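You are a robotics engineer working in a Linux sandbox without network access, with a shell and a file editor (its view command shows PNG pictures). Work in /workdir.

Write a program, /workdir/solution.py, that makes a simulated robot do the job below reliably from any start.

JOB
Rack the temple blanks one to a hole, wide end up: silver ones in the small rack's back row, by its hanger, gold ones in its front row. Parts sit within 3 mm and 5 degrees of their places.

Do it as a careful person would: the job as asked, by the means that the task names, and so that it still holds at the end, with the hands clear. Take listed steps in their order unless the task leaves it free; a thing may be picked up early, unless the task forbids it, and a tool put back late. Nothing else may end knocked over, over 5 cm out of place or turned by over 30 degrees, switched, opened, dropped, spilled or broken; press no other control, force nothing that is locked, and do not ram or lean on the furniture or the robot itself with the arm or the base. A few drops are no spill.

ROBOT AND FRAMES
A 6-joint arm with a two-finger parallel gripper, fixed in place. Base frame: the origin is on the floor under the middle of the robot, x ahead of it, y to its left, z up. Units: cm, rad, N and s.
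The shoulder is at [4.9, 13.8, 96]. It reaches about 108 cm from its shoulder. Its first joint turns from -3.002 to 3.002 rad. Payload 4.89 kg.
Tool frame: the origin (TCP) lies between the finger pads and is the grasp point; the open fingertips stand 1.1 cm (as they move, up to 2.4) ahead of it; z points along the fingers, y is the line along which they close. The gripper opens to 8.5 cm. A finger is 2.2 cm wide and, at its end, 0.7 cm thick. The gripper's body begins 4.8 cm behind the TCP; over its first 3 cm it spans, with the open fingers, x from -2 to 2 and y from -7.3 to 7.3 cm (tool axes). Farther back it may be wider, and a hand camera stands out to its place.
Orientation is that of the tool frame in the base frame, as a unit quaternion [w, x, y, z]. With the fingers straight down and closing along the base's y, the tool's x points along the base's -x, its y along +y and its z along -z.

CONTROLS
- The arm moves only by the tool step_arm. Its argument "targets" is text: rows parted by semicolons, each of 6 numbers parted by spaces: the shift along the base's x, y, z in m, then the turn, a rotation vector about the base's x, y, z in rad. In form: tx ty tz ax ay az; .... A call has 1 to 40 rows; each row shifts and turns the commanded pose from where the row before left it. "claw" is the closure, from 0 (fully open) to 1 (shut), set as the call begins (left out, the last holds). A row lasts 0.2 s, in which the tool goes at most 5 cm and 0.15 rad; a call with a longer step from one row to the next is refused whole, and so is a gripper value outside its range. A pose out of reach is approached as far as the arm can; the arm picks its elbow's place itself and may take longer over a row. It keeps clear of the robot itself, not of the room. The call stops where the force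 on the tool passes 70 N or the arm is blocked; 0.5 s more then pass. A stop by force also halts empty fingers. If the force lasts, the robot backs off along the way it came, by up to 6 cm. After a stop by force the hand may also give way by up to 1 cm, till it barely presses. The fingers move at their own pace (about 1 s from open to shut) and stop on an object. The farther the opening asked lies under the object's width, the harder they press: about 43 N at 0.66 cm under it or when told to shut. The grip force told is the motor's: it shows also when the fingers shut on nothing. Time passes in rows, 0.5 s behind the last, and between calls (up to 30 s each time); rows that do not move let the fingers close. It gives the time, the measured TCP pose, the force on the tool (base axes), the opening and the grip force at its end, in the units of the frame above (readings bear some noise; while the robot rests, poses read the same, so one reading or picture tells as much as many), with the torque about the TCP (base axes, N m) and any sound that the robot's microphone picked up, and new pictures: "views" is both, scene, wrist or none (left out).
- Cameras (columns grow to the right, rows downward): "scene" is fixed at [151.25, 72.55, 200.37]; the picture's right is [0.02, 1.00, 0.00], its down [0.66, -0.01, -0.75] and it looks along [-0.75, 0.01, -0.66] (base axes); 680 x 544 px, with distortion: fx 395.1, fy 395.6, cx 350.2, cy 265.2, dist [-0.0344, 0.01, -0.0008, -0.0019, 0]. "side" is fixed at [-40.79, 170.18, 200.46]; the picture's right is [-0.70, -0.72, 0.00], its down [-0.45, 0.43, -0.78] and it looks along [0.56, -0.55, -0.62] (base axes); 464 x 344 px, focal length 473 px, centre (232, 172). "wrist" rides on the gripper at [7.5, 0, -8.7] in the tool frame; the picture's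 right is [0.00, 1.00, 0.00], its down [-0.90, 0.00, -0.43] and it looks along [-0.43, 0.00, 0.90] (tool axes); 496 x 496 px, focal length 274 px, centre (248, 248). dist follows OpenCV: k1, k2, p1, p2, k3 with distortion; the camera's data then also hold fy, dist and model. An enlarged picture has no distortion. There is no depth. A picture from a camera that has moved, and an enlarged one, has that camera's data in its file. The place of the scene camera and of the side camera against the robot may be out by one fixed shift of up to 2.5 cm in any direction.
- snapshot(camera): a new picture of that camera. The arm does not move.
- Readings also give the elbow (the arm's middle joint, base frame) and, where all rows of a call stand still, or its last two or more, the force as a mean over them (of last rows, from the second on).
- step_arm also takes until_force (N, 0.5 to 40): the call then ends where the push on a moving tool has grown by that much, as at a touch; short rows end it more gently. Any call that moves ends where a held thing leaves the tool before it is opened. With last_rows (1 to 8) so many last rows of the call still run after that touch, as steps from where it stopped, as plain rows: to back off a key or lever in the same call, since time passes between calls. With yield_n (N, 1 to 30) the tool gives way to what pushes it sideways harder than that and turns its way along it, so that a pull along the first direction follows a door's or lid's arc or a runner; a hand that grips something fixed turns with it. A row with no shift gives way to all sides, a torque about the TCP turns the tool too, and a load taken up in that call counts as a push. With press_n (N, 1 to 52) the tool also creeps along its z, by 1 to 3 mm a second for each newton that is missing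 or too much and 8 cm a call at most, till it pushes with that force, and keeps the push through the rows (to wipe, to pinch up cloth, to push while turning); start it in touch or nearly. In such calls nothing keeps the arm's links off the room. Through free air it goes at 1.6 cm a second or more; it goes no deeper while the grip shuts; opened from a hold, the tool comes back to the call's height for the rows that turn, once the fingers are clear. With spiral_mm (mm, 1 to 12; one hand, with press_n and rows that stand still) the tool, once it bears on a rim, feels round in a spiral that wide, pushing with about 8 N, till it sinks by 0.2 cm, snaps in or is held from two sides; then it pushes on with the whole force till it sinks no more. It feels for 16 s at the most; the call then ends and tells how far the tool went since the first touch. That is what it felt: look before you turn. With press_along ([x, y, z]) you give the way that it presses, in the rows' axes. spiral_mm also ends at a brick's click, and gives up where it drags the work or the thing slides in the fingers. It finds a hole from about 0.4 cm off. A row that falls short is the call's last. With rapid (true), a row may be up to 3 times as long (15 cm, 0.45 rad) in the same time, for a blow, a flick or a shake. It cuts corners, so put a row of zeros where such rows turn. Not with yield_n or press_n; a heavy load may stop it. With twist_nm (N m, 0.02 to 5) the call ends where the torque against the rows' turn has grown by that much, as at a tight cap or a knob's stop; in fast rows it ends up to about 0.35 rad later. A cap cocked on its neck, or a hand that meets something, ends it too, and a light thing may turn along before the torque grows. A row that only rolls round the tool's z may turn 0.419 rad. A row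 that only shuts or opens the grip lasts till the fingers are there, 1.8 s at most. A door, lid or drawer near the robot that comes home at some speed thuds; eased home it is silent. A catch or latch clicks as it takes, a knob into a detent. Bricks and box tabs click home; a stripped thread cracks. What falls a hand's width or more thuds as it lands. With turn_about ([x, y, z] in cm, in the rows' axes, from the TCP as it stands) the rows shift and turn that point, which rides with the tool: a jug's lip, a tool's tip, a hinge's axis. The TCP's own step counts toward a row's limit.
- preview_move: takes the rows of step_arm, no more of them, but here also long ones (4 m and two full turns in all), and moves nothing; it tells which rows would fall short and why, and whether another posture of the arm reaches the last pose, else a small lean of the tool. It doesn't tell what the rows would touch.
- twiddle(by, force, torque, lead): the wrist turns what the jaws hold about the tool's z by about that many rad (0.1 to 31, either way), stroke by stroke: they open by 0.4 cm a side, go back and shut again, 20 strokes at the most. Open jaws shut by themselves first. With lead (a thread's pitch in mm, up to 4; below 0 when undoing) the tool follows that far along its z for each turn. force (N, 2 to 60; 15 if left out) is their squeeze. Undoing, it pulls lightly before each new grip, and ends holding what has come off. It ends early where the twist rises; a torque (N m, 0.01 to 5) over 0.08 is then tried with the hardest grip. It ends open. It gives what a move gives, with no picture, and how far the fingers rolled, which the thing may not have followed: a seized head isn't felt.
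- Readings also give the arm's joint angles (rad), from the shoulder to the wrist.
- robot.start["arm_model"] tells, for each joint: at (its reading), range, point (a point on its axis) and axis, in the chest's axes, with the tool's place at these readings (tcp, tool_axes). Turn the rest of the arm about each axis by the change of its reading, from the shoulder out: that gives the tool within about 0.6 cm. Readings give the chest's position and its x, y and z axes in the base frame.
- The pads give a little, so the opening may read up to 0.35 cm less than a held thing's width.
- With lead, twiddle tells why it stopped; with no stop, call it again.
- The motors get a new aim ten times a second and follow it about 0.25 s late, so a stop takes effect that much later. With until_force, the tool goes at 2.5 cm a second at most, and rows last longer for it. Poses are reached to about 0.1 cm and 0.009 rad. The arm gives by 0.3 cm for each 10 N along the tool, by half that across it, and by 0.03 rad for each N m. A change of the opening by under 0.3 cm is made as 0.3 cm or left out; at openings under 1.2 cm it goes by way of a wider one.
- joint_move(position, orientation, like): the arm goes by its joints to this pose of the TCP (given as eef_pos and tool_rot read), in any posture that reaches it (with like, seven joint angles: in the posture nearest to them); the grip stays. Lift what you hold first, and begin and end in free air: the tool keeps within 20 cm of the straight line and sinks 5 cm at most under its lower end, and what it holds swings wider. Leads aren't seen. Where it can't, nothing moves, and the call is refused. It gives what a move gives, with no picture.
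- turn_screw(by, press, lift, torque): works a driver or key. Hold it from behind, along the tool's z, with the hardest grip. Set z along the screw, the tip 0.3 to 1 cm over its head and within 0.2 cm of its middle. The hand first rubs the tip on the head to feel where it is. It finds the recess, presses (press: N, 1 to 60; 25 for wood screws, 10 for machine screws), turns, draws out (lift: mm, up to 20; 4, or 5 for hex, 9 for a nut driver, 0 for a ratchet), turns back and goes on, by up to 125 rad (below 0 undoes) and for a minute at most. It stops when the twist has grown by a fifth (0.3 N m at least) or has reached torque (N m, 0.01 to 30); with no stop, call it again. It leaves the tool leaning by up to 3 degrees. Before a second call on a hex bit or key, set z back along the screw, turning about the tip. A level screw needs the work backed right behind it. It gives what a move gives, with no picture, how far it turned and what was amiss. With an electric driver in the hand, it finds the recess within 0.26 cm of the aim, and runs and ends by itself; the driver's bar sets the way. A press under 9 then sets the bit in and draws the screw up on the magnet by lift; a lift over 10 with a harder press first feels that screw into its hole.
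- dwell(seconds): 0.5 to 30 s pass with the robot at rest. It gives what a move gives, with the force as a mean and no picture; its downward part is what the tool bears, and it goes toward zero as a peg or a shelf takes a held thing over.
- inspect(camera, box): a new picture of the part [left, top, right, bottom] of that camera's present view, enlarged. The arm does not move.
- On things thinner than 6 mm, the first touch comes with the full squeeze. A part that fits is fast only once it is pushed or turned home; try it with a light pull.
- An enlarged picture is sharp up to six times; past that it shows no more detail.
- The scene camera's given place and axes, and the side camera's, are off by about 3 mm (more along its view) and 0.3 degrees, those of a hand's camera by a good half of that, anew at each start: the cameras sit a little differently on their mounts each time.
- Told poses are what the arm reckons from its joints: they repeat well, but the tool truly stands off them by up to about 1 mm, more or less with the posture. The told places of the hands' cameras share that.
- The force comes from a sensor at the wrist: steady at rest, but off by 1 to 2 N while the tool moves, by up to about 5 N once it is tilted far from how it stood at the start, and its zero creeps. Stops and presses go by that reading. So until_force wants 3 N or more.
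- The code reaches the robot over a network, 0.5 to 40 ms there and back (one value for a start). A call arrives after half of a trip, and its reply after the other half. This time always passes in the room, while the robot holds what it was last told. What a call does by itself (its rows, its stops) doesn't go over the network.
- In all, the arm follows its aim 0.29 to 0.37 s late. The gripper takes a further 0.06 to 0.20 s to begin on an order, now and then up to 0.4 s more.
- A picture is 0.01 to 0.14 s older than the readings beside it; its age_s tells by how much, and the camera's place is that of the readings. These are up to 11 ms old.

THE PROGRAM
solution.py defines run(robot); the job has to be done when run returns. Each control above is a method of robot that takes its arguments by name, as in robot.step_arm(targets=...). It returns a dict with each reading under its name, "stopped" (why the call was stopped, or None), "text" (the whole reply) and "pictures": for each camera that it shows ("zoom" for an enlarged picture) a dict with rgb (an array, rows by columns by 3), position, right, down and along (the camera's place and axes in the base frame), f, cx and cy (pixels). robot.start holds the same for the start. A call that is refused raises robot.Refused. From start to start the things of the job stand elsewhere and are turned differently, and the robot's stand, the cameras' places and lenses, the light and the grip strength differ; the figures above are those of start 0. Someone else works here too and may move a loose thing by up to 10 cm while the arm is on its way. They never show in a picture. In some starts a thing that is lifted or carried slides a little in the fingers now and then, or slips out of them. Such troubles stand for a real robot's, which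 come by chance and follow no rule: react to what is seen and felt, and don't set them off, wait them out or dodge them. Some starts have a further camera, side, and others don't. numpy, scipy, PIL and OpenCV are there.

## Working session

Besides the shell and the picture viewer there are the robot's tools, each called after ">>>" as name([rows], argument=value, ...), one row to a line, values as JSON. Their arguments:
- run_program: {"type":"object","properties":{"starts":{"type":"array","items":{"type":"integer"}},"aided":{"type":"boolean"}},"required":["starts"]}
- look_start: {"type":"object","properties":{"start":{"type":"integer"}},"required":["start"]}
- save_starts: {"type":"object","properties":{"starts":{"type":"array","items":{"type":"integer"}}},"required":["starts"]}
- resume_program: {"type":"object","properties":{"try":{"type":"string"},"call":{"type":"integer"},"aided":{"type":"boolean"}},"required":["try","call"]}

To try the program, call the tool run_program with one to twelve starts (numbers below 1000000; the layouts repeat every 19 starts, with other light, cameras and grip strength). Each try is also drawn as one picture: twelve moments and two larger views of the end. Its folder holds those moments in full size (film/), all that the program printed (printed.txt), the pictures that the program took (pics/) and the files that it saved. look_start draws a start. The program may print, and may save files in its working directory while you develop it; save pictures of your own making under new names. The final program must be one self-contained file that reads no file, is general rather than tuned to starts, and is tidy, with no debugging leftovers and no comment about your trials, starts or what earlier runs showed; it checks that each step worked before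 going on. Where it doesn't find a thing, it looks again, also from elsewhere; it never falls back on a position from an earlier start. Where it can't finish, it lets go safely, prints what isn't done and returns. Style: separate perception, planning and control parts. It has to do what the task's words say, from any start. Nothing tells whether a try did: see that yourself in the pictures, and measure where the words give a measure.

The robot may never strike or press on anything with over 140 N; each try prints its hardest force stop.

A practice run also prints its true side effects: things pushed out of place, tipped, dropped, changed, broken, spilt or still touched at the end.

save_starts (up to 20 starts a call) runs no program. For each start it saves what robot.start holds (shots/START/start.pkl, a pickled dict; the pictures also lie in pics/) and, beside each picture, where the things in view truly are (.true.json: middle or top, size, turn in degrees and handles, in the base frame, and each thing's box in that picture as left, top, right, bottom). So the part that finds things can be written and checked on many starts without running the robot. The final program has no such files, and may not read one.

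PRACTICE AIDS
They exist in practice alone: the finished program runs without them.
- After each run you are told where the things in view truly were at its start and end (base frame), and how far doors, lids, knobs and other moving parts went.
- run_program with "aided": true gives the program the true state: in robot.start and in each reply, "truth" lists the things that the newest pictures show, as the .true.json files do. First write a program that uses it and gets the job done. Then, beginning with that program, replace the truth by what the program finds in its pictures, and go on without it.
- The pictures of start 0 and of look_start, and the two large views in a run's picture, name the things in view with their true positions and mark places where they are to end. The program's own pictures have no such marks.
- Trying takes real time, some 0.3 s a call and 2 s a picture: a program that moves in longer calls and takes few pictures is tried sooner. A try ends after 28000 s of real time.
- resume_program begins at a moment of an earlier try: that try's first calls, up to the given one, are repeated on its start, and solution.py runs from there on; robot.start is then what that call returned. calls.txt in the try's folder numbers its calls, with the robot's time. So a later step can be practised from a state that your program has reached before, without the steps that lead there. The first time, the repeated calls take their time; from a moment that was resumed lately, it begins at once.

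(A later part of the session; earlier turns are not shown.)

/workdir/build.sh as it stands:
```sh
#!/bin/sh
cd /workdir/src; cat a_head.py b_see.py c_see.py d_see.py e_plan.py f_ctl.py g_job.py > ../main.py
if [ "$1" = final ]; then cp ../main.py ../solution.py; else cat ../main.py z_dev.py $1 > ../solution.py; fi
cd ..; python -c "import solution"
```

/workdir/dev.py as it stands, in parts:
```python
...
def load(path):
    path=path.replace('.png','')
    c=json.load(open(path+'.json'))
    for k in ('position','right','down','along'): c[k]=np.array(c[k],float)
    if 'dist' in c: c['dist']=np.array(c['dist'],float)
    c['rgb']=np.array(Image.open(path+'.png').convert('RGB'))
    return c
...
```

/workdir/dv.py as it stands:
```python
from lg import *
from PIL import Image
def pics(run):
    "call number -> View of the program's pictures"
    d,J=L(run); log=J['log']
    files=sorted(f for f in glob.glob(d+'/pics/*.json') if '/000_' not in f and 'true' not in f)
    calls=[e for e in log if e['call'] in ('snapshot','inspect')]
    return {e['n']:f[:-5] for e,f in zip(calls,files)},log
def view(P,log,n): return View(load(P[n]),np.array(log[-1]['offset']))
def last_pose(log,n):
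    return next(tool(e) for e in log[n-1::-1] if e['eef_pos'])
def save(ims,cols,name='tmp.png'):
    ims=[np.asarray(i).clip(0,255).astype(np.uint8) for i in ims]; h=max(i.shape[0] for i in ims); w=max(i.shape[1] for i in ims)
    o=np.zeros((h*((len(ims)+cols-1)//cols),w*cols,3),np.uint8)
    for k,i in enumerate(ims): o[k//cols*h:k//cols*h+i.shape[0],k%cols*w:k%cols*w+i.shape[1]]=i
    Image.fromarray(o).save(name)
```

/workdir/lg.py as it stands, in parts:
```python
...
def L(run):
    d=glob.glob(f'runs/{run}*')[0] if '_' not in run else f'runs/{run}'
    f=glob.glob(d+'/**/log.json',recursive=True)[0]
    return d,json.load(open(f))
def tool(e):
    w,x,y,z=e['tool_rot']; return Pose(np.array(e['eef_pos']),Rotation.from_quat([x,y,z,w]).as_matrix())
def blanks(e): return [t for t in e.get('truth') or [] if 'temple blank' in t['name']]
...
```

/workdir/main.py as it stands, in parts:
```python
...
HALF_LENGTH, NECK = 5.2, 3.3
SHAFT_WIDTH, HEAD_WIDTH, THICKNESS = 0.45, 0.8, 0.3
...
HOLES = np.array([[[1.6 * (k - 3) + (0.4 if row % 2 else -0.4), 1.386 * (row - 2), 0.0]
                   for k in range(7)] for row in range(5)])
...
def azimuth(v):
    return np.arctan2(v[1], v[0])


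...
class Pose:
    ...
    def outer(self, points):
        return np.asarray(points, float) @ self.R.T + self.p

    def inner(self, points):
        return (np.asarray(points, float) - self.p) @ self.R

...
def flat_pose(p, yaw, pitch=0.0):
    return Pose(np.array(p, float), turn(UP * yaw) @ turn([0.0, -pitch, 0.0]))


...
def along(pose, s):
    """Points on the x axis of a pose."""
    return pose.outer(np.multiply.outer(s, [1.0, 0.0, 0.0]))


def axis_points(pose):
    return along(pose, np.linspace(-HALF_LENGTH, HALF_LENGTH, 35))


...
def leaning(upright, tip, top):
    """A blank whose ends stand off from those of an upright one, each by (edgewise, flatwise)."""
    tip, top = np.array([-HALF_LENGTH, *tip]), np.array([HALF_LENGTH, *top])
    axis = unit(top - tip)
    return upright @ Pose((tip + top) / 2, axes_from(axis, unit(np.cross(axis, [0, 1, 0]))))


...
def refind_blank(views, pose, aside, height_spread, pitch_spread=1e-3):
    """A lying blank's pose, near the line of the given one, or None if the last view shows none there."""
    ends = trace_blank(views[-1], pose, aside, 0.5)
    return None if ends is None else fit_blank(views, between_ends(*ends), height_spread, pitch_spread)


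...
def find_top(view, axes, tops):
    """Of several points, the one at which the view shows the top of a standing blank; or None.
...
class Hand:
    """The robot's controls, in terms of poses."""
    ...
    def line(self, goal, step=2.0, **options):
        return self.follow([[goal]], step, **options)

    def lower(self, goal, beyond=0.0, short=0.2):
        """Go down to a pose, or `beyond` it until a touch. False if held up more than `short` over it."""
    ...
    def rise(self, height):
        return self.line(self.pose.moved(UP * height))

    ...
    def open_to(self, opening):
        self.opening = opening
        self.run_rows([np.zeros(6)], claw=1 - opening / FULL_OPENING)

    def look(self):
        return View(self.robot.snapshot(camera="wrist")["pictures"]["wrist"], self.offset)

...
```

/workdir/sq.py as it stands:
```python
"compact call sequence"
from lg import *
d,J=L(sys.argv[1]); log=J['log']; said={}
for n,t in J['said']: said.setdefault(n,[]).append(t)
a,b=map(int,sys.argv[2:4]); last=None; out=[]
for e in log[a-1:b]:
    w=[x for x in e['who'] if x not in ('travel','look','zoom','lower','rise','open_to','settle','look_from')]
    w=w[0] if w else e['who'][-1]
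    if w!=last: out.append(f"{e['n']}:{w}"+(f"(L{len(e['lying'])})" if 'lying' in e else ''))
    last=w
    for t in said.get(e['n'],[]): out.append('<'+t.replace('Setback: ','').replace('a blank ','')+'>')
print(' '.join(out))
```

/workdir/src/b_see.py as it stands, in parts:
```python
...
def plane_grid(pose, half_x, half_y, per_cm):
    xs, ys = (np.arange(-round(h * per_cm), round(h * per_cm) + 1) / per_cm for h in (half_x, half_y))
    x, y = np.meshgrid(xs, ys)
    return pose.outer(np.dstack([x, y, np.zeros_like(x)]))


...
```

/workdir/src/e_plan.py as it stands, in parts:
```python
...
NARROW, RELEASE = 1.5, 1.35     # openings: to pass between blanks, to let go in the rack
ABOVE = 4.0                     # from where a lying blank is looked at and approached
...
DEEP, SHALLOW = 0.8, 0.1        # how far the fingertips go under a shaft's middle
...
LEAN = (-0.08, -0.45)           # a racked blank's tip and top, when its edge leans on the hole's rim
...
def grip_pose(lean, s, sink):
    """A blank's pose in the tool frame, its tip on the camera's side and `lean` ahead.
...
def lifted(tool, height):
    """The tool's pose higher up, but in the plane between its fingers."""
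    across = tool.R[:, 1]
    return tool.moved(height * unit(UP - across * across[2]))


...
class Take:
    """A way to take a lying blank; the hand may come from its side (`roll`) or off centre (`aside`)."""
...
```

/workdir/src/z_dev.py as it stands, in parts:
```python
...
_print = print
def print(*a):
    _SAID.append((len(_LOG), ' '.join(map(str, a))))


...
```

```bash
cd /workdir && cat lg.py; cat t_all2.py; cat shl.py; for r in runs/012*; do echo "$(basename $r): $(cut -c1-330 $r/printed.txt | head -3)"; done
```

```text
import sys,json,glob,os
from main import *
from dev import load
np.set_printoptions(precision=2,suppress=True,linewidth=220)
def L(run):
    d=glob.glob(f'runs/{run}*')[0] if '_' not in run else f'runs/{run}'
    f=glob.glob(d+'/**/log.json',recursive=True)[0]
    return d,json.load(open(f))
def tool(e):
    w,x,y,z=e['tool_rot']; return Pose(np.array(e['eef_pos']),Rotation.from_quat([x,y,z,w]).as_matrix())
def blanks(e): return [t for t in e.get('truth') or [] if 'temple blank' in t['name']]
def show(run,a=0,b=9999):
    d,J=L(run)
    for e in J['log']:
        if not a<=e['n']<=b: continue
        s=f"{e['n']} {e['call'][:4]} {'/'.join(e['who'][:2])}"
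        if e['eef_pos']:
            s+=f" t{e['time']} {np.array(e['eef_pos'])} F{e['contact_force']} w{e['width']} {(e['stopped'] or '')[:60]}"
            if 'grip' in e and blanks(e):
                T=tool(e); c=T.outer(e['grip'][0]); t=min(blanks(e),key=lambda t:np.linalg.norm(t['centre']-c))
                G=T.R@np.array(e['grip'][1])
                s+=f" held {G.T@(t['centre']-c)} tilt {t['tilt']}/{np.degrees(np.arccos(abs(G[2,0]))):.0f}"
        print(s)
if __name__=='__main__': show(sys.argv[1],*map(int,sys.argv[2:]))
from dv import *
import pickle
S=pickle.load(open('all012.pkl','rb')); R=[]
for run,n,v,items in S:
    v.rgb=v.rgb.astype(np.float32); r0,k0=items[-1][:2]
    for r,k,up,o,tilt in items:
        tops=plane_grid(flat_pose(along(up,HALF_LENGTH),0),1.4,1.4,25).reshape(-1,3); l=up.inner(tops)[:,1:]
        good=(np.linalg.norm(l,axis=1)<0.72)&(abs(l[:,1])<0.5)
        a,sa=find_top(v,up.R,tops[good]); b,sb=find_top(v,up.R,tops[(np.linalg.norm(l,axis=1)<1.4)&~good])
        R.append((int(run),n,r,k,k-k0 if r==r0 else 9,tilt,sa,sb,*up.inner(a)[1:],*up.inner(b)[1:],*o[1:]))
R=np.array(R); np.save('all2.npy',R)
for r in (4,0):
  for d in (0,1,2,3,4,5,6,9):
    m=(R[:,2]==r)&(R[:,4]==d)&(R[:,5]<5)
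    if m.any(): print(r,d,m.sum(),'score',np.percentile(R[m,6],[0,5,50]),'edge',np.percentile(R[m,8],[0,5,50,95,100]),'flat',np.percentile(R[m,9],[0,5,50,95,100]))
for x in R[(R[:,5]>=5)&(R[:,4]<9)]: print(x)
from lg import *
for p in sorted(sum([glob.glob(f'runs/{r}*') for r in sys.argv[1:]],[])):
    run=os.path.basename(p); d,J=L(run); log=J['log']
    for i,e in enumerate(log[:-2]):
        f=log[i+1]
        if e['who'][:2]==['lower','pick'] and f['who'][0]=='open_to' and f['kw']['claw']==1:
            T=tool(e); tip=T.outer([0,0,2.35]); look=next(x for x in log[i::-1] if x['call']=='snapshot')
            if not blanks(look): continue
            t=min(blanks(look),key=lambda t:np.linalg.norm(t['centre']-tip))
            if abs(t['centre'][2]-78.1)<0.15 and abs(t['tilt']-90)<2: continue
            low=T.outer([[x,y,2.35] for x in (-1.1,1.1) for y in (-1.45,1.45)])[:,2].min()
            off=T.R.T@(t['centre']-tip)
            print(run[1:3],run[-2:],e['n'],f"z {t['centre'][2]} tilt {t['tilt']} lean {np.degrees(np.arcsin(T.R[2,0])):.0f} roll {np.degrees(np.arcsin(T.R[2,1])):.0f} low {low:.2f} off {off[0]:.1f} {off[1]:.2f} touch {bool(e['stopped'])} Fz {e['contact_force'][2]}>{f['contact_force'][2]} dz {f['eef_pos'][2]-e['eef_pos'][2]:.2f} w {f['width']}")
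012_start38: stood askew in its hole. x2 [125, 386]; has turned in the fingers. x1 [193]; is not as it seemed. x3 [208, 240, 272]; could not be gripped. x3 [220, 252, 284] real 1447
012_start39: stood askew in its hole. x1 [292] real 1097
012_start40: is not where it was. x2 [103, 208]; has turned in the fingers. x1 [202]; slipped out of the fingers. x1 [244] real 712
012_start41: has turned in the fingers. x1 [97]; did not go into its hole. x2 [225, 374]; slipped out of the fingers. x2 [250, 385]; could not be gripped. x4 [261, 272, 283]; is not where it was. x1 [466] real 1417
012_start42: slipped out of the fingers. x4 [71, 219, 348]; stood askew in its hole. x2 [162, 278]; has turned in the fingers. x1 [232] real 1267
012_start43: slipped out of the fingers. x4 [39, 219, 231]; is not where it was. x1 [338] real 1596
012_start44: has turned in the fingers. x2 [40, 112]; did not go into its hole. x1 [70] real 656
012_start45: did not go into its hole. x1 [24]; the rack is not where it was. x6 [238, 252, 266]; stood askew in its hole. x1 [334] real 882
012_start46: did not go into its hole. x1 [38]; slipped out of the fingers. x1 [54]; has turned in the fingers. x1 [99] real 1289
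012_start47:  real 617
012_start48: has turned in the fingers. x1 [179]; slipped out of the fingers. x1 [181]; stood askew in its hole. x1 [224]; Not done: 1 holes of the gold row are empty. x1 [419] real 1172
012_start49: there is no clear way for the arm. x6 [181, 181, 181] real 982
```

```bash
cd /workdir && python shl.py 010 011 012 2>&1 | tail -40; python sq.py 012_start45 215 345; python sq.py 012_start49 170 200
```

```text
11 26 38 z 78.2 tilt 92 lean 25 roll -0 low 77.35 off 4.2 -0.02 touch False Fz 1.5>1.6 dz 0.00 w 0.75
11 29 302 z 76.1 tilt 90 lean 2 roll 0 low 76.07 off 0.5 0.06 touch True Fz 0.3>-0.3 dz 0.00 w 0.41
11 29 582 z 77.6 tilt 107 lean 4 roll -0 low 76.86 off -0.7 0.11 touch True Fz 0.3>0.1 dz 0.00 w 0.44
11 34 303 z 76.6 tilt 95 lean -16 roll 0 low 76.12 off -0.3 -0.10 touch False Fz 1.5>1.9 dz 0.01 w 0.45
11 34 485 z 77.8 tilt 109 lean -1 roll -11 low 76.69 off 0.8 0.01 touch False Fz 1.1>1.4 dz 0.05 w 0.45
12 38 211 z 78.4 tilt 93 lean -12 roll -0 low 78.07 off 0.6 -0.01 touch True Fz 0.2>-0.2 dz 0.00 w 0.19
12 38 243 z 78.4 tilt 93 lean -8 roll 0 low 78.23 off -0.5 -0.00 touch False Fz 2.3>3.4 dz 0.03 w 0.19
12 38 275 z 78.3 tilt 93 lean -12 roll -0 low 78.15 off 0.4 0.24 touch False Fz -0.1>0.2 dz 0.00 w 0.19
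12 38 305 z 78.2 tilt 94 lean -6 roll -0 low 78.23 off -0.4 -0.03 touch True Fz 1.4>0.3 dz 0.03 w 0.42
12 41 258 z 76.9 tilt 90 lean -1 roll -0 low 76.81 off -0.3 -0.05 touch True Fz 1.7>4.0 dz 0.19 w 0.0
12 41 280 z 76.9 tilt 90 lean 1 roll 0 low 76.84 off 0.5 0.05 touch True Fz 1.5>3.9 dz 0.13 w 0.0
12 41 302 z 76.9 tilt 90 lean -8 roll 0 low 76.80 off 0.5 0.09 touch True Fz 2.0>1.4 dz 0.02 w 0.43
12 41 490 z 76.1 tilt 90 lean 2 roll 0 low 76.03 off 0.4 -0.01 touch True Fz 0.9>0.3 dz 0.00 w 0.4
12 43 227 z 78.0 tilt 101 lean 1 roll -0 low 78.07 off -0.5 0.25 touch True Fz 0.6>0.1 dz 0.00 w 0.43
12 43 487 z 76.1 tilt 90 lean -9 roll 0 low 76.08 off -0.7 0.09 touch True Fz 0.6>0.3 dz 0.00 w 0.4
12 46 117 z 76.6 tilt 84 lean -4 roll -0 low 76.07 off -0.7 0.04 touch True Fz 0.6>0.1 dz -0.01 w 0.4
215:look_at_tops 217:pick 218:confirm(L2) 219:pick 222:insert 224:check_grip(L1) 225:insert 227:set_down 228:insert 230:look_at_tops 232:pick 233:confirm(L1) 234:pick 237:insert <the rack is not where it was.> 239:lay 243:locate_rack 246:pick 247:confirm(L1) 248:pick 251:insert <the rack is not where it was.> 253:lay 257:locate_rack 260:pick 261:confirm(L1) 262:pick 265:insert <the rack is not where it was.> 267:lay 271:locate_rack 274:pick 275:confirm(L1) 276:pick 279:insert <the rack is not where it was.> 281:lay 285:locate_rack 288:pick 289:confirm(L1) 290:pick 293:insert <the rack is not where it was.> 295:lay 299:locate_rack 302:pick 303:confirm(L1) 304:pick 307:insert <the rack is not where it was.> 309:lay 313:locate_rack 316:pick 317:confirm(L1) 318:pick 321:insert 323:check_grip(L0) 324:insert 325:set_down 326:insert 328:look_at_tops 330:extract <stood askew in its hole.> 335:lay 339:pick 340:confirm(L1) 341:pick 344:insert
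170:insert 171:look_at_tops 173:pick 174:confirm(L7) 175:pick 178:lay <there is no clear way for the arm.> <there is no clear way for the arm.> <there is no clear way for the arm.> <there is no clear way for the arm.> <there is no clear way for the arm.> <there is no clear way for the arm.> 182:pick 183:confirm(L7) 184:pick 187:lay 191:pick 192:confirm(L7) 193:pick 196:insert 198:check_grip(L6) 199:insert 200:set_down
```

```bash
cd /workdir && python lg.py 012_start41 253 262; python - <<'E'
from lg import *
d,J=L('012_start41'); log=J['log']
for n in (257,258,259): print(log[n-1].get('text','')[:600]); print()
e=log[256]
for t in blanks(e): print(t)
print(e['boards'])
E
sed -n 255,260p runs/012_start41/calls.txt | cut -c1-300; ls tmp | head -30
```

```text
253 insp zoom/scan
254 step travel/look_from t481.1 [28.39 68.42 94.65] F[1.4, -0.5, 2.0] w1.48 
255 insp zoom/place_stray
256 step travel/pick t486.1 [33.55 72.99 83.18] F[0.3, 0.5, 1.0] w1.48 
257 snap look/confirm
258 step lower/pick t489.3 [33.56 72.97 79.18] F[0.2, 0.6, 1.7] w1.48 stopped in row 13: the force on the tool changed by as much 
259 step open_to/pick t490.5 [33.58 72.97 79.37] F[0.1, -0.1, 4.0] w0.0 
260 step open_to/pick t491.8 [33.58 72.98 79.4 ] F[-0.5, -0.3, 5.4] w1.44 
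261 step pick/move_one t493.2 [33.55 72.97 83.15] F[0.0, 0.2, -0.3] w1.48 
262 step travel/look_from t497.7 [33.07 73.18 98.02] F[-0.2, 0.0, 0.4] w1.48 


time: 489.3
eef_pos: [33.56, 72.97, 79.18]
tool_rot: [-0.003, 0.96, -0.28, -0.006]
contact_force: [0.2, 0.6, 1.7]
wrist_torque: [-0.09, 0.03, 0.02]
width: 1.48
gripper_force: 0.1
joint angles: [1.033, 0.881, 0.0, 1.213, 2.096, 1.559, -1.541]
elbow: [22.2, 28.48, 123.01]
joints allow a turn about the tool's z of: [4.538, -1.396]
chest position: [0.01, 0.0, 96.02]
chest axes: [[1.0, 0.0, 0.0], [0.0, 1.0, 0.0], [0.0, 0.0, 1.0]]
stopped in row 13: the force on the tool changed by as much as was asked; the commanded pose now lies on the row's line, as far along as the tool got

time: 490.5
eef_pos: [33.58, 72.97, 79.37]
tool_rot: [-0.003, 0.96, -0.28, -0.006]
contact_force: [0.1, -0.1, 4.0]
mean force: [0.08, 0.14, 3.33]
wrist_torque: [-0.02, -0.02, 0.01]
width: 0.0
gripper_force: 14.0
joint angles: [1.033, 0.88, 0.0, 1.213, 2.094, 1.559, -1.541]
elbow: [22.2, 28.5, 123.09]
joints allow a turn about the tool's z of: [4.538, -1.396]
chest position: [0.01, -0.01, 96.02]
chest axes: [[1.0, 0.0, 0.0], [0.0, 1.0, 0.0001], [0.0, -0.0001, 1.0]]

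{'name': 'silver temple blank', 'centre': [61.7, 59.2, 83.2], 'size': [0.8, 0.3, 10.4], 'yaw': -95.0, 'tilt': 2, 'foot_top_z': [78.0, 88.4]}
{'name': 'gold temple blank', 'centre': [33.3, 73.2, 76.9], 'size': [0.8, 0.3, 10.4], 'yaw': 58.0, 'tilt': 90, 'foot_top_z': [76.7, 77.1]}
{'name': 'gold temple blank', 'centre': [60.0, 53.1, 83.2], 'size': [0.8, 0.3, 10.4], 'yaw': -100.0, 'tilt': 3, 'foot_top_z': [78.0, 88.4]}
{'name': 'silver temple blank', 'centre': [65.1, 55.8, 83.2], 'size': [0.8, 0.3, 10.4], 'yaw': -87.0, 'tilt': 3, 'foot_top_z': [78.0, 88.4]}
{'name': 'gold temple blank', 'centre': [61.2, 51.9, 83.2], 'size': [0.8, 0.3, 10.4], 'yaw': -100.0, 'tilt': 3, 'foot_top_z': [78.0, 88.4]}
{'name': 'silver temple blank', 'centre': [62.9, 58.1, 83.2], 'size': [0.8, 0.3, 10.4], 'yaw': -96.0, 'tilt': 3, 'foot_top_z': [78.0, 88.4]}
{'name': 'silver temple blank', 'centre': [64.0, 57.0, 83.2], 'size': [0.8, 0.3, 10.4], 'yaw': -95.0, 'tilt': 2, 'foot_top_z': [78.0, 88.4]}
{'name': 'gold temple blank', 'centre': [67.5, 47.3, 78.1], 'size': [0.8, 0.3, 10.4], 'yaw': -51.0, 'tilt': 90, 'foot_top_z': [77.9, 78.2]}
{'name': 'silver temple blank', 'centre': [60.6, 60.4, 83.2], 'size': [0.8, 0.3, 10.4], 'yaw': -95.0, 'tilt': 2, 'foot_top_z': [78.0, 88.4]}
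{'name': 'gold temple blank', 'centre': [71.2, 42.1, 78.1], 'size': [0.8, 0.3, 10.4], 'yaw': -53.0, 'tilt': 90, 'foot_top_z': [77.9, 78.2]}
{'name': 'silver temple blank', 'centre': [59.5, 61.5, 83.2], 'size': [0.8, 0.3, 10.4], 'yaw': -95.0, 'tilt': 2, 'foot_top_z': [78.0, 88.4]}
{'name': 'silver temple blank', 'centre': [58.4, 62.7, 83.2], 'size': [0.8, 0.3, 10.4], 'yaw': -95.0, 'tilt': 3, 'foot_top_z': [78.0, 88.4]}
{'name': 'gold temple blank', 'centre': [77.1, 34.6, 78.1], 'size': [0.8, 0.3, 10.4], 'yaw': -51.0, 'tilt': 90, 'foot_top_z': [77.9, 78.2]}
{'name': 'gold temple blank', 'centre': [79.3, 31.8, 78.1], 'size': [0.8, 0.3, 10.4], 'yaw': -54.0, 'tilt': 90, 'foot_top_z': [77.9, 78.2]}
[[[73.25836372375488, 39.591514587402344, 75.95953518594048], [[0.6080769105600194, 0.7938781209000424, 0.0], [-0.7938781209000424, 0.6080769105600194, 0.0], [0.0, 0.0, 1.0]]], [[37.43375843951186, 69.21924296509275, 75.95953518594048], [[0.7179004041446282, 0.6961458250460024, 0.0], [-0.6961458250460024, 0.7179004041446282, 0.0], [0.0, 0.0, 0.9999999999999999]]]]
255 481.2 s inspect
256 486.1 s step_arm
257 486.1 s snapshot
258 489.3 s step_arm
259 490.5 s step_arm
260 491.8 s step_arm
a.png
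b.png
h0.png
h1.png
h2.png
h3.png
m0.png
m12.png
m18.png
m6.png
o0.png
o1.png
o2.png
o3.png
o4.png
o5.png
o6.png
o7.png
o8.png
p0.png
p1.png
p1.txt
p2.png
p2.txt
p3.png
p4.png
p5.png
p6.png
p7.png
q0.png
```

```bash
cd /workdir && python - <<'E'
from lg import *
d,J=L('012_start41'); log=J['log']; e=log[256]
b=min(e['lying'],key=lambda b:np.linalg.norm(np.array(b[1])-[33.3,73.2,76.9])); print(b,e['offset'])
open('tmp/x1.py','w').write(f'''

def run(robot):
    hand = Hand(robot); hand.offset = np.array({e['offset']}); hand.opening = NARROW
    pose = flat_pose({[*b[1][:2],76.93]}, azimuth(np.array({b[2]})))
    flip = 0.0 if hand.pose.R[:, 0] @ pose.R[:, 0] < 0 else np.pi
    for lean, up in [(0,0),(0,0.08),(0,0.15),(10,0),(10,0.08),(0,0),(0,0.08),(0,0.15),(10,0),(10,0.08),(20,0),(0,0),(0,0.08),(-10,0),(20,0)]:
        take = Take(grip_pose(np.radians(lean), 0.0, SHALLOW) @ flat_pose([0, 0, 0], flip) @ flat_pose([0.4, 0, 0], 0), SHAFT_WIDTH, 0, 0, True)
        hand.line(lifted(take.tool(pose), ABOVE))
        new = refind_blank([hand.look()], pose, 0.8, 0.02)
        if new is None: _print('lost'); break
        pose = new
        goal = take.tool(pose)
        hand.lower(goal, beyond=0.3, short=0.15)
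        z0, f0 = hand.pose.p[2], hand.reading['contact_force'][2]
        if up: hand.rise(up)
        z1, f1 = hand.pose.p[2], hand.reading['contact_force'][2]
        hand.open_to(0)
        _print(lean, up, 'over goal %.2f %.2f F %.1f %.1f' % (z0 - goal.p[2], z1 - goal.p[2], f0, f1), 'dz %.2f' % (hand.pose.p[2] - z1), 'F', hand.reading['contact_force'][2], 'w', hand.width)
        hand.open_to(NARROW); hand.rise(ABOVE)
''')
E
./build.sh tmp/x1.py
```

```text
['gold', [33.1991943108348, 73.20714986219754, 76.9946314495192], [-0.8441521339092808, 0.5359270280519766, 0.01376210084918647]] [-0.15955266123594536, 0.04341248639715042, 0.6453523221183805]cat: tmp/x1.py: No such file or directory
```

>>> resume_program(try="012_start41", call=257)

```text
start 41: the program ran to its end; ended at 1551 s after 470 calls; force stops 0; side effects: none; picture: runs/014_start41/film.png
truly, at the start (base frame, cm): silver temple blank middle [30.7, 75.9, 78.1], turned -46.0 degrees; gold temple blank middle [32.5, 73.7, 78.1], turned -42.0 degrees; gold temple blank middle [35.1, 71.3, 78.1], turned -45.0 degrees; silver temple blank middle [37.4, 69.3, 78.1], turned -43.0 degrees; gold temple blank middle [39.5, 66.9, 78.1], turned -43.0 degrees; silver temple blank middle [42.1, 64.7, 78.1], turned -45.0 degrees; silver temple blank middle [44.2, 62.7, 78.1], turned -42.0 degrees; gold temple blank middle [67.5, 47.3, 78.1], turned -51.0 degrees; silver temple blank middle [69.3, 44.4, 78.1], turned -54.0 degrees; gold temple blank middle [71.3, 42.0, 78.1], turned -52.0 degrees; silver temple blank middle [73.4, 39.6, 78.1], turned -52.0 degrees; silver temple blank middle [75.2, 36.7, 78.1], turned -54.0 degrees; gold temple blank middle [77.1, 34.6, 78.1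], turned -51.0 degrees; gold temple blank middle [79.3, 31.8, 78.1], turned -54.0 degrees
truly, at the end (base frame, cm): silver temple blank middle [61.7, 59.2, 83.2], turned -95.0 degrees; gold temple blank middle [33.3, 73.2, 76.9], turned 58.0 degrees; gold temple blank middle [60.0, 53.1, 83.2], turned -100.0 degrees; silver temple blank middle [65.1, 55.8, 83.2], turned -87.0 degrees; gold temple blank middle [61.2, 51.9, 83.2], turned -100.0 degrees; silver temple blank middle [62.9, 58.1, 83.2], turned -96.0 degrees; silver temple blank middle [64.0, 57.0, 83.2], turned -95.0 degrees; gold temple blank middle [67.5, 47.3, 78.1], turned -51.0 degrees; silver temple blank middle [60.6, 60.4, 83.2], turned -95.0 degrees; gold temple blank middle [71.2, 42.1, 78.1], turned -53.0 degrees; silver temple blank middle [59.5, 61.5, 83.2], turned -95.0 degrees; silver temple blank middle [58.4, 62.7, 83.2], turned -95.0 degrees; gold temple blank middle [77.1, 34.6, 78.1], turned -51.0 degrees; gold temple blank middle [79.3, 31.8, 78.1], turned -54.0 degrees
the arm was stopped on its way. x8 [7, 14, 21]; there is no clear way for the arm. x2 [64, 70]; the rack was not found. x50 [78, 86, 94]; Not done: 7 holes of the silver row are empty. x1 [470]; Not done: 7 holes of the gold row are empty. x1 [470] real 993
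```

```bash
cd /workdir && sed -i 's#^cd /workdir/src;#set -e; cd /workdir/src;#' build.sh && ./build.sh /workdir/tmp/x1.py && tail -5 solution.py | cut -c1-100
```

```text
        if up: hand.rise(up)
        z1, f1 = hand.pose.p[2], hand.reading['contact_force'][2]
        hand.open_to(0)
        _print(lean, up, 'over goal %.2f %.2f F %.1f %.1f' % (z0 - goal.p[2], z1 - goal.p[2], f0, f1
        hand.open_to(NARROW); hand.rise(ABOVE)
```

>>> resume_program(try="012_start41", call=257)

```text
start 41: the program ran to its end; ended at 619 s after 97 calls; force stops 0; side effects: none; picture: runs/015_start41/film.png
truly, at the start (base frame, cm): silver temple blank middle [30.7, 75.9, 78.1], turned -46.0 degrees; gold temple blank middle [32.5, 73.7, 78.1], turned -42.0 degrees; gold temple blank middle [35.1, 71.3, 78.1], turned -45.0 degrees; silver temple blank middle [37.4, 69.3, 78.1], turned -43.0 degrees; gold temple blank middle [39.5, 66.9, 78.1], turned -43.0 degrees; silver temple blank middle [42.1, 64.7, 78.1], turned -45.0 degrees; silver temple blank middle [44.2, 62.7, 78.1], turned -42.0 degrees; gold temple blank middle [67.5, 47.3, 78.1], turned -51.0 degrees; silver temple blank middle [69.3, 44.4, 78.1], turned -54.0 degrees; gold temple blank middle [71.3, 42.0, 78.1], turned -52.0 degrees; silver temple blank middle [73.4, 39.6, 78.1], turned -52.0 degrees; silver temple blank middle [75.2, 36.7, 78.1], turned -54.0 degrees; gold temple blank middle [77.1, 34.6, 78.1], turned -51.0 degrees; gold temple blank middle [79.3, 31.8, 78.1], turned -54.0 degrees
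truly, at the end (base frame, cm): gold temple blank middle [32.4, 71.9, 76.9], turned 57.0 degrees; gold temple blank middle [67.5, 47.3, 78.1], turned -51.0 degrees; gold temple blank middle [71.2, 42.1, 78.1], turned -53.0 degrees; gold temple blank middle [77.1, 34.6, 78.1], turned -51.0 degrees; gold temple blank middle [79.3, 31.8, 78.1], turned -54.0 degrees; ribbed board middle [37.2, 69.0, 77.0], turned -43.0 degrees; small coating rack middle [60.6, 57.8, 91.2], turned -45.0 degrees; steel strip middle [27.6, 111.9, 76.1], turned 102.0 degrees; steel strip middle [29.0, 113.7, 76.1], turned 109.0 degrees; steel strip middle [25.5, 115.2, 76.1], turned 94.0 degrees; steel strip middle [31.0, 116.4, 76.1], turned 115.0 degrees
0 0 over goal -0.03 -0.03 F 1.4 1.4 dz 0.17 F 4.3 w 0.0
0 0.08 over goal -0.01 0.09 F 1.4 0.5 dz 0.09 F 2.7 w 0.0
0 0.15 over goal 0.01 0.15 F 1.7 0.7 dz 0.04 F 1.7 w 0.0
10 0 over goal -0.01 -0.01 F 1.8 1.8 dz 0.01 F 1.2 w 0.43
10 0.08 over goal -0.01 0.12 F 1.2 0.9 dz 0.08 F 2.8 w 0.0
0 0 over goal 0.04 0.04 F 1.7 1.7 dz 0.14 F 4.2 w 0.0
0 0.08 over goal -0.00 0.12 F 1.6 0.7 dz 0.07 F 3.0 w 0.0
0 0.15 over goal 0.01 0.18 F 1.8 0.3 dz 0.03 F 0.8 w 0.0
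10 0 over goal 0.00 0.00 F 1.8 1.8 dz 0.02 F 1.4 w 0.4
10 0.08 over goal 0.02 0.12 F 1.7 0.8 dz 0.09 F 3.0 w 0.0
20 0 over goal 0.03 0.03 F 2.0 2.0 dz 0.01 F 1.4 w 0.43
0 0 over goal 0.05 0.05 F 1.9 1.9 dz 0.16 F 4.7 w 0.0
0 0.08 over goal 0.02 0.11 F 1.9 1.2 dz 0.11 F 3.3 w 0.0
-10 0 over goal 0.02 0.02 F 1.5 1.5 dz 0.01 F 0.9 w 0.4
20 0 over goal 0.03 0.03 F 1.7 1.7 dz 0.02 F 1.5 w 0.43
```

```bash
cd /workdir && cat st.py; for s in 38 40 41 42 43 46 48; do echo "-- $s"; python st.py 012_start$s 0 9999 2>&1 | cut -c1-170 | tail -14; done
```

```text
"strays: estimate and truth per look"
from lg import *
d,J=L(sys.argv[1]); last=None; a,b=map(int,sys.argv[2:4]); log=J['log']
start=[t['centre'] for t in blanks(J['start'])]
def odd(c,tilt): return not (abs(c[2]-78.1)<0.15 and abs(tilt-90)<2) and not (abs(c[2]-83.2)<0.15 and tilt<12) and c[2]<84.5
for e in log[a-1:b]:
    if 'lying' in e:
        s=[(c[0],np.round(p,1).tolist(),round(np.degrees(azimuth(np.array(a)))),round(np.degrees(np.arcsin(a[2])))) for c,p,a in e['lying'] if abs(p[2]-78.1)>0.25 or abs(a[2])>0.04]
        t=[(t['name'][0],t['centre'],t['yaw'],t['tilt']) for t in blanks(e) if odd(t['centre'],t['tilt'])]
        if (s,t)!=last: print(e['n'],*s,'T',*t)
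        last=(s,t)
-- 38
530 T
-- 40
293 T
-- 41
510 T
-- 42
437 T
-- 43
509 ('g', [70.2, 53.3, 80.8], 21, 87) T
-- 46
445 T
-- 48
419 ('s', [64.4, 36.5, 76.2], -31, 0) T ('g', [64.3, 36.6, 76.1], -121.0, 90)
```

```bash
cd /workdir && for s in 38 40 41 42 43 46 48; do echo "-- $s"; python st.py 012_start$s 1 9999 2>&1 | grep -v '^[0-9]* T$' | cut -c1-190 | tail -12; done
```

```text
-- 38
210 ('s', [53.7, 69.0, 78.2], 135, -2) T ('s', [53.6, 69.2, 78.4], -163.0, 93)
222 ('s', [53.8, 69.1, 78.3], 136, -2) T ('s', [53.5, 69.2, 78.4], -162.0, 93)
231 ('s', [53.6, 69.1, 78.7], -43, 3) T ('s', [53.5, 69.2, 78.4], -162.0, 93)
240 ('s', [53.6, 69.3, 78.5], -43, 2) T ('s', [53.5, 69.2, 78.4], -162.0, 93)
242 ('s', [53.5, 69.2, 78.4], 139, -2) T ('s', [53.5, 69.2, 78.4], -162.0, 93)
254 ('s', [53.5, 69.1, 78.5], 139, -2) T ('s', [53.3, 68.9, 78.3], -162.0, 93)
263 ('s', [53.1, 68.6, 79.1], -43, 8) T ('s', [53.3, 68.9, 78.3], -162.0, 93)
272 ('s', [53.4, 68.9, 78.6], -39, 2) T ('s', [53.3, 68.9, 78.3], -162.0, 93)
274 ('s', [53.3, 68.8, 78.4], 138, -2) T ('s', [53.3, 68.9, 78.3], -162.0, 93)
286 ('s', [53.3, 68.7, 78.6], 143, -2) T ('s', [53.2, 68.9, 78.2], 54.0, 94)
295 ('s', [53.2, 68.9, 78.3], 144, -3) T ('s', [53.2, 68.9, 78.2], 54.0, 94)
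304 ('s', [53.5, 68.7, 78.4], 144, -4) T ('s', [53.2, 68.9, 78.2], 54.0, 94)
-- 40
249 ('g', [83.2, 14.2, 77.8], -149, 0) T
-- 41
285 ('g', [79.1, 31.9, 78.4], 36, 0) ('g', [32.8, 72.4, 76.9], 148, 1) T ('g', [32.8, 72.5, 76.9], 58.0, 90)
290 ('g', [32.7, 72.5, 77.0], 148, 1) ('g', [79.1, 31.9, 78.4], 36, 0) T ('g', [32.8, 72.5, 76.9], 58.0, 90)
296 ('g', [79.1, 31.9, 78.4], 36, 0) ('g', [32.6, 72.5, 76.8], 148, 1) T ('g', [32.8, 72.5, 76.9], 58.0, 90)
301 ('g', [32.8, 72.5, 77.0], 148, 1) ('g', [79.1, 31.9, 78.4], 36, 0) T ('g', [32.8, 72.5, 76.9], 58.0, 90)
310 ('g', [79.1, 31.9, 78.4], 36, 0) T
387 ('g', [79.1, 31.9, 78.4], 36, 0) T ('g', [47.8, 50.7, 76.3], -97.0, 89)
400 ('g', [47.9, 50.7, 76.0], -95, -1) ('g', [79.1, 31.9, 78.4], 36, 0) T ('g', [47.8, 50.7, 76.3], -97.0, 89)
432 ('g', [47.9, 50.7, 76.0], -95, -1) T ('g', [47.8, 50.7, 76.3], -97.0, 89)
459 ('g', [47.9, 50.7, 76.0], -95, -1) T ('g', [47.4, 50.7, 76.1], -8.0, 90)
466 ('g', [47.3, 50.7, 76.3], -99, 3) T ('g', [47.4, 50.7, 76.1], -8.0, 90)
474 ('g', [47.1, 50.2, 74.6], -98, 3) T ('g', [47.6, 50.7, 76.1], -11.0, 90)
489 ('g', [47.5, 50.7, 76.3], -101, 1) T ('g', [47.6, 50.7, 76.1], -11.0, 90)
-- 42
-- 43
340 ('g', [70.2, 53.3, 80.8], 21, 87) ('g', [70.5, 29.3, 74.9], -132, 1) T ('g', [69.5, 28.2, 76.1], 138.0, 90)
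393 ('g', [70.2, 53.3, 80.8], 21, 87) ('g', [70.5, 29.3, 74.9], -132, 1) T ('g', [69.6, 28.1, 76.1], 137.0, 90)
404 ('g', [69.7, 28.2, 76.0], -133, 0) ('g', [70.2, 53.3, 80.8], 21, 87) T ('g', [69.6, 28.1, 76.1], 137.0, 90)
415 ('g', [69.7, 28.2, 76.0], -133, 0) ('g', [70.2, 53.3, 80.8], 21, 87) T ('g', [69.8, 28.0, 76.1], 135.0, 90)
426 ('g', [69.9, 28.1, 76.0], -135, 0) ('g', [70.2, 53.3, 80.8], 21, 87) T ('g', [69.8, 28.0, 76.1], 135.0, 90)
437 ('g', [69.9, 28.1, 76.0], -135, 0) ('g', [70.2, 53.3, 80.8], 21, 87) T ('g', [69.7, 28.0, 76.1], 135.0, 90)
448 ('g', [69.8, 28.1, 76.0], -135, 0) ('g', [70.2, 53.3, 80.8], 21, 87) T ('g', [69.7, 28.0, 76.1], 135.0, 90)
459 ('g', [69.8, 28.1, 76.1], -135, 1) ('g', [70.2, 53.3, 80.8], 21, 87) T ('g', [69.9, 27.9, 76.1], 133.0, 90)
470 ('g', [70.0, 27.9, 76.0], -137, 0) ('g', [70.2, 53.3, 80.8], 21, 87) T ('g', [69.9, 27.9, 76.1], 133.0, 90)
481 ('g', [69.9, 28.0, 76.0], -137, 0) ('g', [70.2, 53.3, 80.8], 21, 87) T ('g', [69.8, 27.9, 76.1], 133.0, 90)
486 ('g', [69.9, 27.9, 76.1], -137, 1) ('g', [70.2, 53.3, 80.8], 21, 87) T ('g', [69.8, 27.9, 76.1], 133.0, 90)
495 ('g', [70.2, 53.3, 80.8], 21, 87) T
-- 46
106 T ('s', [40.4, 65.6, 76.6], 85.0, 84)
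113 ('s', [40.4, 65.6, 76.6], -5, 6) T ('s', [40.4, 65.6, 76.6], 85.0, 84)
-- 48
183 T ('g', [64.3, 36.6, 76.1], -121.0, 90)
197 ('g', [64.5, 36.6, 76.1], -31, 1) T ('g', [64.3, 36.6, 76.1], -121.0, 90)
325 ('g', [64.3, 36.5, 76.1], -31, 0) T ('g', [64.3, 36.6, 76.1], -121.0, 90)
330 ('g', [64.4, 36.5, 76.2], -30, -1) T ('g', [64.3, 36.6, 76.1], -121.0, 90)
359 ('s', [64.4, 36.5, 76.2], -31, 0) T ('g', [64.3, 36.6, 76.1], -121.0, 90)
```

```bash
cd /workdir && python sq.py 012_start43 215 509; python st.py 012_start43 200 345 | cut -c1-220 | tail -12; python - <<'E'
from lg import *
d,J=L('012_start43'); log=J['log']
e=log[403]; rack=Pose(*map(np.array,e['rack'])); print(rack.p, rack.inner([69.7,28.2,76]), rack.inner([70.2,53.3,80.8]))
for p,R in e['boards']:
    b=Pose(np.array(p),np.array(R)); print(b.inner(axis_points(flat_pose([69.7,28.2,76.1],np.radians(-133)))[[0,-1]]))
print(e['lying'], len(e['filled']))
E
```

```text
215:pick 218:insert 219:check_hold <slipped out of the fingers.> 220:scan 223:place_stray 225:pick 226:confirm(L6) 227:pick 230:lay 231:check_hold <slipped out of the fingers.> 232:scan 235:place_stray 237:pick 238:confirm(L6) 239:pick 242:lay 246:pick 247:confirm(L6) 248:pick 251:insert 253:check_grip(L5) 254:insert 255:set_down 256:insert 258:look_at_tops 260:pick 261:confirm(L5) 262:pick 265:lay 269:pick 270:confirm(L5) 271:pick 274:insert 276:check_grip(L4) 277:insert 278:set_down 279:insert 281:look_at_tops 283:pick 284:confirm(L4) 285:pick 288:lay 292:pick 293:confirm(L4) 294:pick 297:insert 299:check_grip(L3) 300:insert 301:set_down 302:insert 304:look_at_tops 306:pick 307:confirm(L3) 308:pick 311:lay 315:pick 316:confirm(L3) 317:pick 320:insert 321:check_hold <slipped out of the fingers.> 322:scan 325:place_stray 337:pick 338:confirm(L4) <is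 not where it was.> 339:pick 340:confirm(L4) 341:pick 344:lay 348:pick 349:confirm(L4) 350:pick 353:insert 355:check_grip(L3) 356:insert 358:set_down 359:insert 361:look_at_tops 363:pick 364:confirm(L3) 365:pick 368:lay 372:pick 373:confirm(L3) 374:pick 377:insert 379:check_grip(L2) 380:insert 381:set_down 382:insert 384:look_at_tops 386:nudge 392:scan 395:place_stray 397:nudge 403:scan 406:place_stray 408:nudge 414:scan 417:place_stray 419:nudge 425:scan 428:place_stray 430:nudge 436:scan 439:place_stray 441:nudge 447:scan 450:place_stray 452:nudge 458:scan 461:place_stray 463:nudge 469:scan 472:place_stray 474:nudge 480:scan 483:place_stray 485:pick 486:confirm(L2) 487:pick 490:lay 494:pick 495:confirm(L2) 496:pick 499:insert 501:check_grip(L1) 502:insert 503:set_down 504:insert 506:look_at_tops <The silver row is full.> <The gold row is full.>
203 T
221 T ('g', [54.0, 67.9, 78.0], -91.0, 101)
226 ('g', [54.0, 67.9, 78.1], 177, -11) T ('g', [54.0, 67.9, 78.0], -91.0, 101)
233 T
323 T ('g', [69.5, 28.2, 76.1], 138.0, 90)
338 ('g', [69.6, 28.3, 76.1], -132, 1) ('g', [70.2, 53.3, 80.8], 21, 87) T ('g', [69.5, 28.2, 76.1], 138.0, 90)
340 ('g', [70.2, 53.3, 80.8], 21, 87) ('g', [70.5, 29.3, 74.9], -132, 1) T ('g', [69.5, 28.2, 76.1], 138.0, 90)
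[70.76 53.76 83.02] [ 17.36 -18.78  -7.02] [-0.07 -0.72 -2.22]
[[ 40.67  -2.36   0.05]
 [ 43.02 -12.48   0.05]]
[[ -6.96  -8.17   0.05]
 [ -6.01 -18.53   0.05]]
[['gold', [69.74277879310624, 28.179243578355738, 75.956247707934], [-0.6844274213789289, -0.72905884417803, -0.005683888667536846]], ['gold', [70.18096268257347, 53.27348328094569, 80.7866459560073], [0.05043669275568023, 0.01949649685665497, 0.9985369430492734]]] 13
```

```bash
cd /workdir && cat > t_all3.py <<'E'
from dv import *
import pickle
S=pickle.load(open('all012.pkl','rb')); R=[]
for run,n,v,items in S:
    v.rgb=v.rgb.astype(np.float32); r0,k0=items[-1][:2]
    exp={(r,k):along(leaning(up,(LEAN[0],0),(LEAN[1],0)),HALF_LENGTH) for r,k,up,o,t in items}
    for r,k,up,o,tilt in items:
        tops=plane_grid(flat_pose(along(up,HALF_LENGTH),0),1.4,1.4,20).reshape(-1,3); l=up.inner(tops)[:,1:]
        m=np.linalg.norm(l,axis=1)<1.4
        for s,p in exp.items():
            if s!=(r,k): m&=np.linalg.norm(tops-p,axis=1)>0.6
        good=(np.linalg.norm(l,axis=1)<0.72)&(abs(l[:,1])<0.5)
        a,sa=find_top(v,up.R,tops[good&m]); b,sb=find_top(v,up.R,tops[m&~good])
        R.append((int(run),n,r,k,k-k0 if r==r0 else 9,tilt,sa,sb,*up.inner(a)[1:],*up.inner(b)[1:],*o[1:]))
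R=np.array(R); np.save('all3.npy',R)
E
time python t_all3.py; python - <<'E'
import numpy as np
np.set_printoptions(precision=2,suppress=True,linewidth=200)
R=np.load('/workdir/all3.npy')
g=R[:,5]<5
for thr,d in ((0.8,0),(0.8,0.1),(0.7,0.1),(0.7,0.2)):
    s=(R[:,7]>thr)&(R[:,7]>R[:,6]+d)
    print(thr,d,'false',(s&g).sum(),'of',g.sum(),'pics',len({tuple(x[:2]) for x in R[s&g]}),'of',len({tuple(x[:2]) for x in R}),'true',(s&~g).sum(),'of',(~g).sum())
s=(R[:,7]>0.8)&(R[:,7]>R[:,6])
print(R[s&g][:30]); print(R[~g&~s][:40])
E
```

```text
0.8 0 false 59 of 1289 pics 32 of 175 true 24 of 35
0.8 0.1 false 24 of 1289 pics 21 of 175 true 23 of 35
0.7 0.1 false 25 of 1289 pics 22 of 175 true 25 of 35
0.7 0.2 false 17 of 1289 pics 16 of 175 true 23 of 35
[[ 40.   150.     4.     6.     6.     2.     0.88   0.88  -0.53  -0.47  -0.58  -0.52  -0.25  -0.07]
 [ 40.   293.     4.     5.     9.     2.     0.81   0.82  -0.45  -0.16  -0.39  -0.51  -0.29   0.03]
 [ 42.   437.     0.     3.     3.     3.     0.57   0.82  -0.53   0.11   1.24  -0.4   -0.36   0.03]
 [ 44.   167.     4.     5.     5.     2.     0.78   0.89   0.03  -0.35   1.13   0.76   0.02  -0.21]
 [ 44.   167.     4.     1.     1.     0.     0.38   0.94   0.13  -0.29  -0.93   0.27   0.07  -0.11]
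 [ 44.   181.     4.     6.     9.     2.     0.95   0.96   0.03  -0.4    1.13   0.55   0.02  -0.17]
 [ 44.   181.     4.     5.     9.     2.     0.97   1.03  -0.01  -0.45   0.99   0.74   0.01  -0.19]
 [ 44.   195.     4.     6.     9.     2.     0.91   0.98   0.03  -0.45   1.18   0.69   0.03  -0.18]
 [ 44.   195.     4.     1.     9.     0.     0.86   0.94   0.14  -0.44  -1.22   0.19   0.07  -0.1 ]
 [ 44.   209.     4.     6.     9.     2.     0.9    0.92  -0.02  -0.45   1.13   0.55   0.01  -0.15]
 [ 44.   209.     4.     5.     9.     2.     0.93   0.96  -0.02  -0.35  -0.    -0.5   -0.01  -0.17]
 [ 44.   209.     4.     1.     9.     0.     0.93   0.96  -0.06  -0.41  -1.12   0.15   0.04  -0.08]
 [ 44.   223.     4.     6.     9.     2.     0.87   0.97   0.03  -0.4    1.13   0.65   0.05  -0.18]
 [ 44.   223.     4.     5.     9.     2.     0.96   0.97  -0.01  -0.4   -0.    -0.5    0.04  -0.2 ]
 [ 44.   223.     4.     4.     9.     2.     0.91   0.91  -0.01  -0.45  -0.05  -0.56   0.1   -0.22]
 [ 44.   223.     4.     1.     9.     0.     0.91   0.97   0.15  -0.49  -1.07   0.2    0.08  -0.1 ]
 [ 44.   237.     4.     6.     9.     2.     0.76   0.97   0.03  -0.35   1.13   0.65   0.02  -0.18]
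 [ 44.   237.     4.     5.     9.     2.     0.96   0.97  -0.01  -0.4   -0.    -0.5    0.01  -0.2 ]
 [ 44.   237.     4.     1.     9.     0.     0.96   1.01   0.09  -0.39  -1.09   0.35   0.06  -0.1 ]
 [ 44.   260.     4.     6.     9.     2.     0.81   0.84  -0.02  -0.5    1.13   0.65   0.04  -0.17]
 [ 44.   260.     4.     5.     9.     2.     0.84   0.97  -0.01  -0.4    1.04   0.7    0.03  -0.19]
 [ 44.   260.     4.     4.     9.     2.     0.94   0.98  -0.01  -0.45  -0.    -0.5    0.09  -0.21]
 [ 44.   260.     4.     1.     9.     0.     0.96   0.98   0.09  -0.44  -1.02   0.21   0.07  -0.09]
 [ 44.   283.     4.     6.     9.     2.     0.79   0.96  -0.02  -0.4    1.23   0.59   0.04  -0.17]
 [ 44.   283.     4.     5.     9.     2.     0.94   0.99   0.09  -0.39   1.03   0.8    0.04  -0.19]
 [ 44.   283.     4.     1.     9.     0.     0.95   0.98   0.05  -0.5   -0.98   0.26   0.09  -0.1 ]
 [ 45.   329.     0.     1.     1.     3.     0.9    0.98  -0.55  -0.05   0.84   0.71  -0.26   0.12]
 [ 45.   352.     0.     2.     2.     2.     0.88   0.98  -0.47   0.07   0.82   0.5   -0.33   0.08]
 [ 46.   445.     0.     1.     1.     4.     0.83   0.84  -0.61  -0.02  -0.73   0.06  -0.21   0.05]
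 [ 48.    39.     4.     6.     1.     4.     0.46   0.89   0.02  -0.45   0.04  -0.75   0.13  -0.29]]
[[ 44.   167.     4.     3.     3.     6.     0.36   0.54  -0.59   0.4   -0.52   0.71   0.19   0.46]
 [ 44.   167.     4.     2.     2.    10.     0.5    0.63  -0.69  -0.11  -0.8   -0.53   0.04   0.52]
 [ 44.   181.     4.     3.     9.     6.     0.2    0.66  -0.28  -0.23   0.18   0.77   0.18   0.47]
 [ 44.   195.     4.     3.     9.     6.     0.27   0.5   -0.62  -0.36   0.18   0.77   0.19   0.47]
 [ 44.   209.     4.     3.     9.     6.     0.5    0.55   0.52   0.3    0.24   0.72   0.16   0.49]
 [ 44.   223.     4.     3.     9.     6.     0.46   0.5    0.47   0.34   0.23   0.72   0.2    0.46]
 [ 44.   237.     4.     3.     9.     6.     0.13   0.64   0.46   0.49   0.29   0.68   0.18   0.46]
 [ 44.   260.     4.     3.     9.     6.     0.47   0.42   0.27  -0.18  -0.97  -0.89   0.19   0.48]
 [ 44.   283.     4.     3.     9.     6.     0.31   0.78  -0.37   0.22   0.29   0.68   0.21   0.47]
 [ 48.   312.     4.     4.     9.     5.     0.37   0.75  -0.66   0.27  -0.12  -0.66  -0.04  -0.27]
 [ 48.   312.     0.     5.     4.    10.     0.4    0.63   0.21   0.28  -0.03  -1.22   0.05  -0.36]]
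real	0m12.726s
user	0m11.454s
sys	0m1.013s
```

```bash
cd /workdir && python - <<'E'
from lg import *
D=[]
for p in sorted(glob.glob('runs/012*')):
    d,J=L(os.path.basename(p)); log=J['log']; last=None
    for i,e in enumerate(log[:-1]):
        if e['who'][:2]==['zoom','look_at_tops']: last=Pose(*map(np.array,log[i+1]['rack']))
        if e['who'][:2]==['look','insert'] and last is not None:
            r=Pose(*map(np.array,log[i+1]['rack'])); n=len(e['filled'])
            slot=(4,6-n) if n<7 else (0,13-n)
            dd=r.outer(HOLES[slot])-last.outer(HOLES[slot]); D.append((int(p[-2:]),e['n'],n,np.hypot(*dd[:2]),dd[2]))
D=np.array(D); print(np.percentile(D[:,3],[50,90,97,100]),np.percentile(abs(D[:,4]),[50,90,100])); print(D[D[:,3]>0.17])
E
```

```text
[0.04 0.09 0.14 0.93] [0.09 0.13 0.17]
[[ 44.   160.     6.     0.26   0.1 ]
 [ 46.    96.     0.     0.32   0.05]
 [ 46.   130.     0.     0.33   0.05]
 [ 48.    31.     1.     0.93   0.07]
 [ 48.   235.     9.     0.23   0.09]]
```

```bash
cd /workdir && python sq.py 012_start46 1 140; python - <<'E'
from lg import *
for run,b in (('012_start46',145),('012_start48',45)):
  d,J=L(run); log=J['log']; last=None
  for i,e in enumerate(log[:b]):
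    t=next((t for t in e.get('truth') or [] if 'rack' in t['name']),None)
    if e['call']!='step_arm' and e['who'][1] in('look_at_tops','insert','locate_rack') and 'rack' in log[i+1]:
        r=Pose(*map(np.array,log[i+1]['rack'])); print(e['n'],e['who'][1],r.p,round(np.degrees(azimuth(r.R[:,0])),1),t and (t['centre'],t['yaw']))
E
```

```text
1:locate_rack 7:scan 13:place_stray 17:pick 18:confirm(L14) 19:pick 22:lay 26:pick 27:confirm(L14) 28:pick 31:insert 33:check_grip(L13) 34:insert 36:set_down <did not go into its hole.> 39:lay 43:pick 44:confirm(L14) 45:pick 48:insert 50:check_grip(L13) 51:insert 53:set_down 54:check_hold <slipped out of the fingers.> 55:scan 79:look_at_tops 81:extract 86:lay 90:pick 91:confirm(L14) 92:pick 95:insert 97:check_grip(L13) <has turned in the fingers.> 100:put_down 101:let_go 105:scan 108:place_stray 112:scan 115:pick 116:confirm(L14) 117:pick 120:lay 124:pick 125:confirm(L14) 126:pick 129:insert 131:check_grip(L13) 132:insert 133:set_down 134:insert 136:look_at_tops 138:pick 139:confirm(L13) 140:pick
32 insert [77.83 53.74 83.05] -45.1 ([78.3, 54.3, 91.2], -45.0)
49 insert [77.85 53.73 83.07] -45.2 ([78.3, 54.3, 91.2], -45.0)
80 look_at_tops [77.8  53.71 83.  ] -45.1 ([78.3, 54.3, 91.2], -45.0)
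96 insert [77.9  53.5  83.06] -46.2 ([78.3, 54.0, 91.2], -46.0)
130 insert [77.86 53.48 83.05] -46.2 ([78.3, 54.0, 91.2], -46.0)
137 look_at_tops [77.79 53.44 82.99] -46.2 ([78.3, 54.0, 91.2], -46.0)
17 insert [67.33 43.13 83.06] -45.0 ([67.7, 43.7, 91.2], -45.0)
24 look_at_tops [67.3  43.1  83.01] -45.0 ([67.7, 43.7, 91.2], -45.0)
31 insert [68.12 43.42 83.08] -43.3 ([68.5, 44.0, 91.2], -43.0)
39 look_at_tops [68.1  43.38 83.03] -43.2 ([68.5, 44.0, 91.2], -43.0)
```

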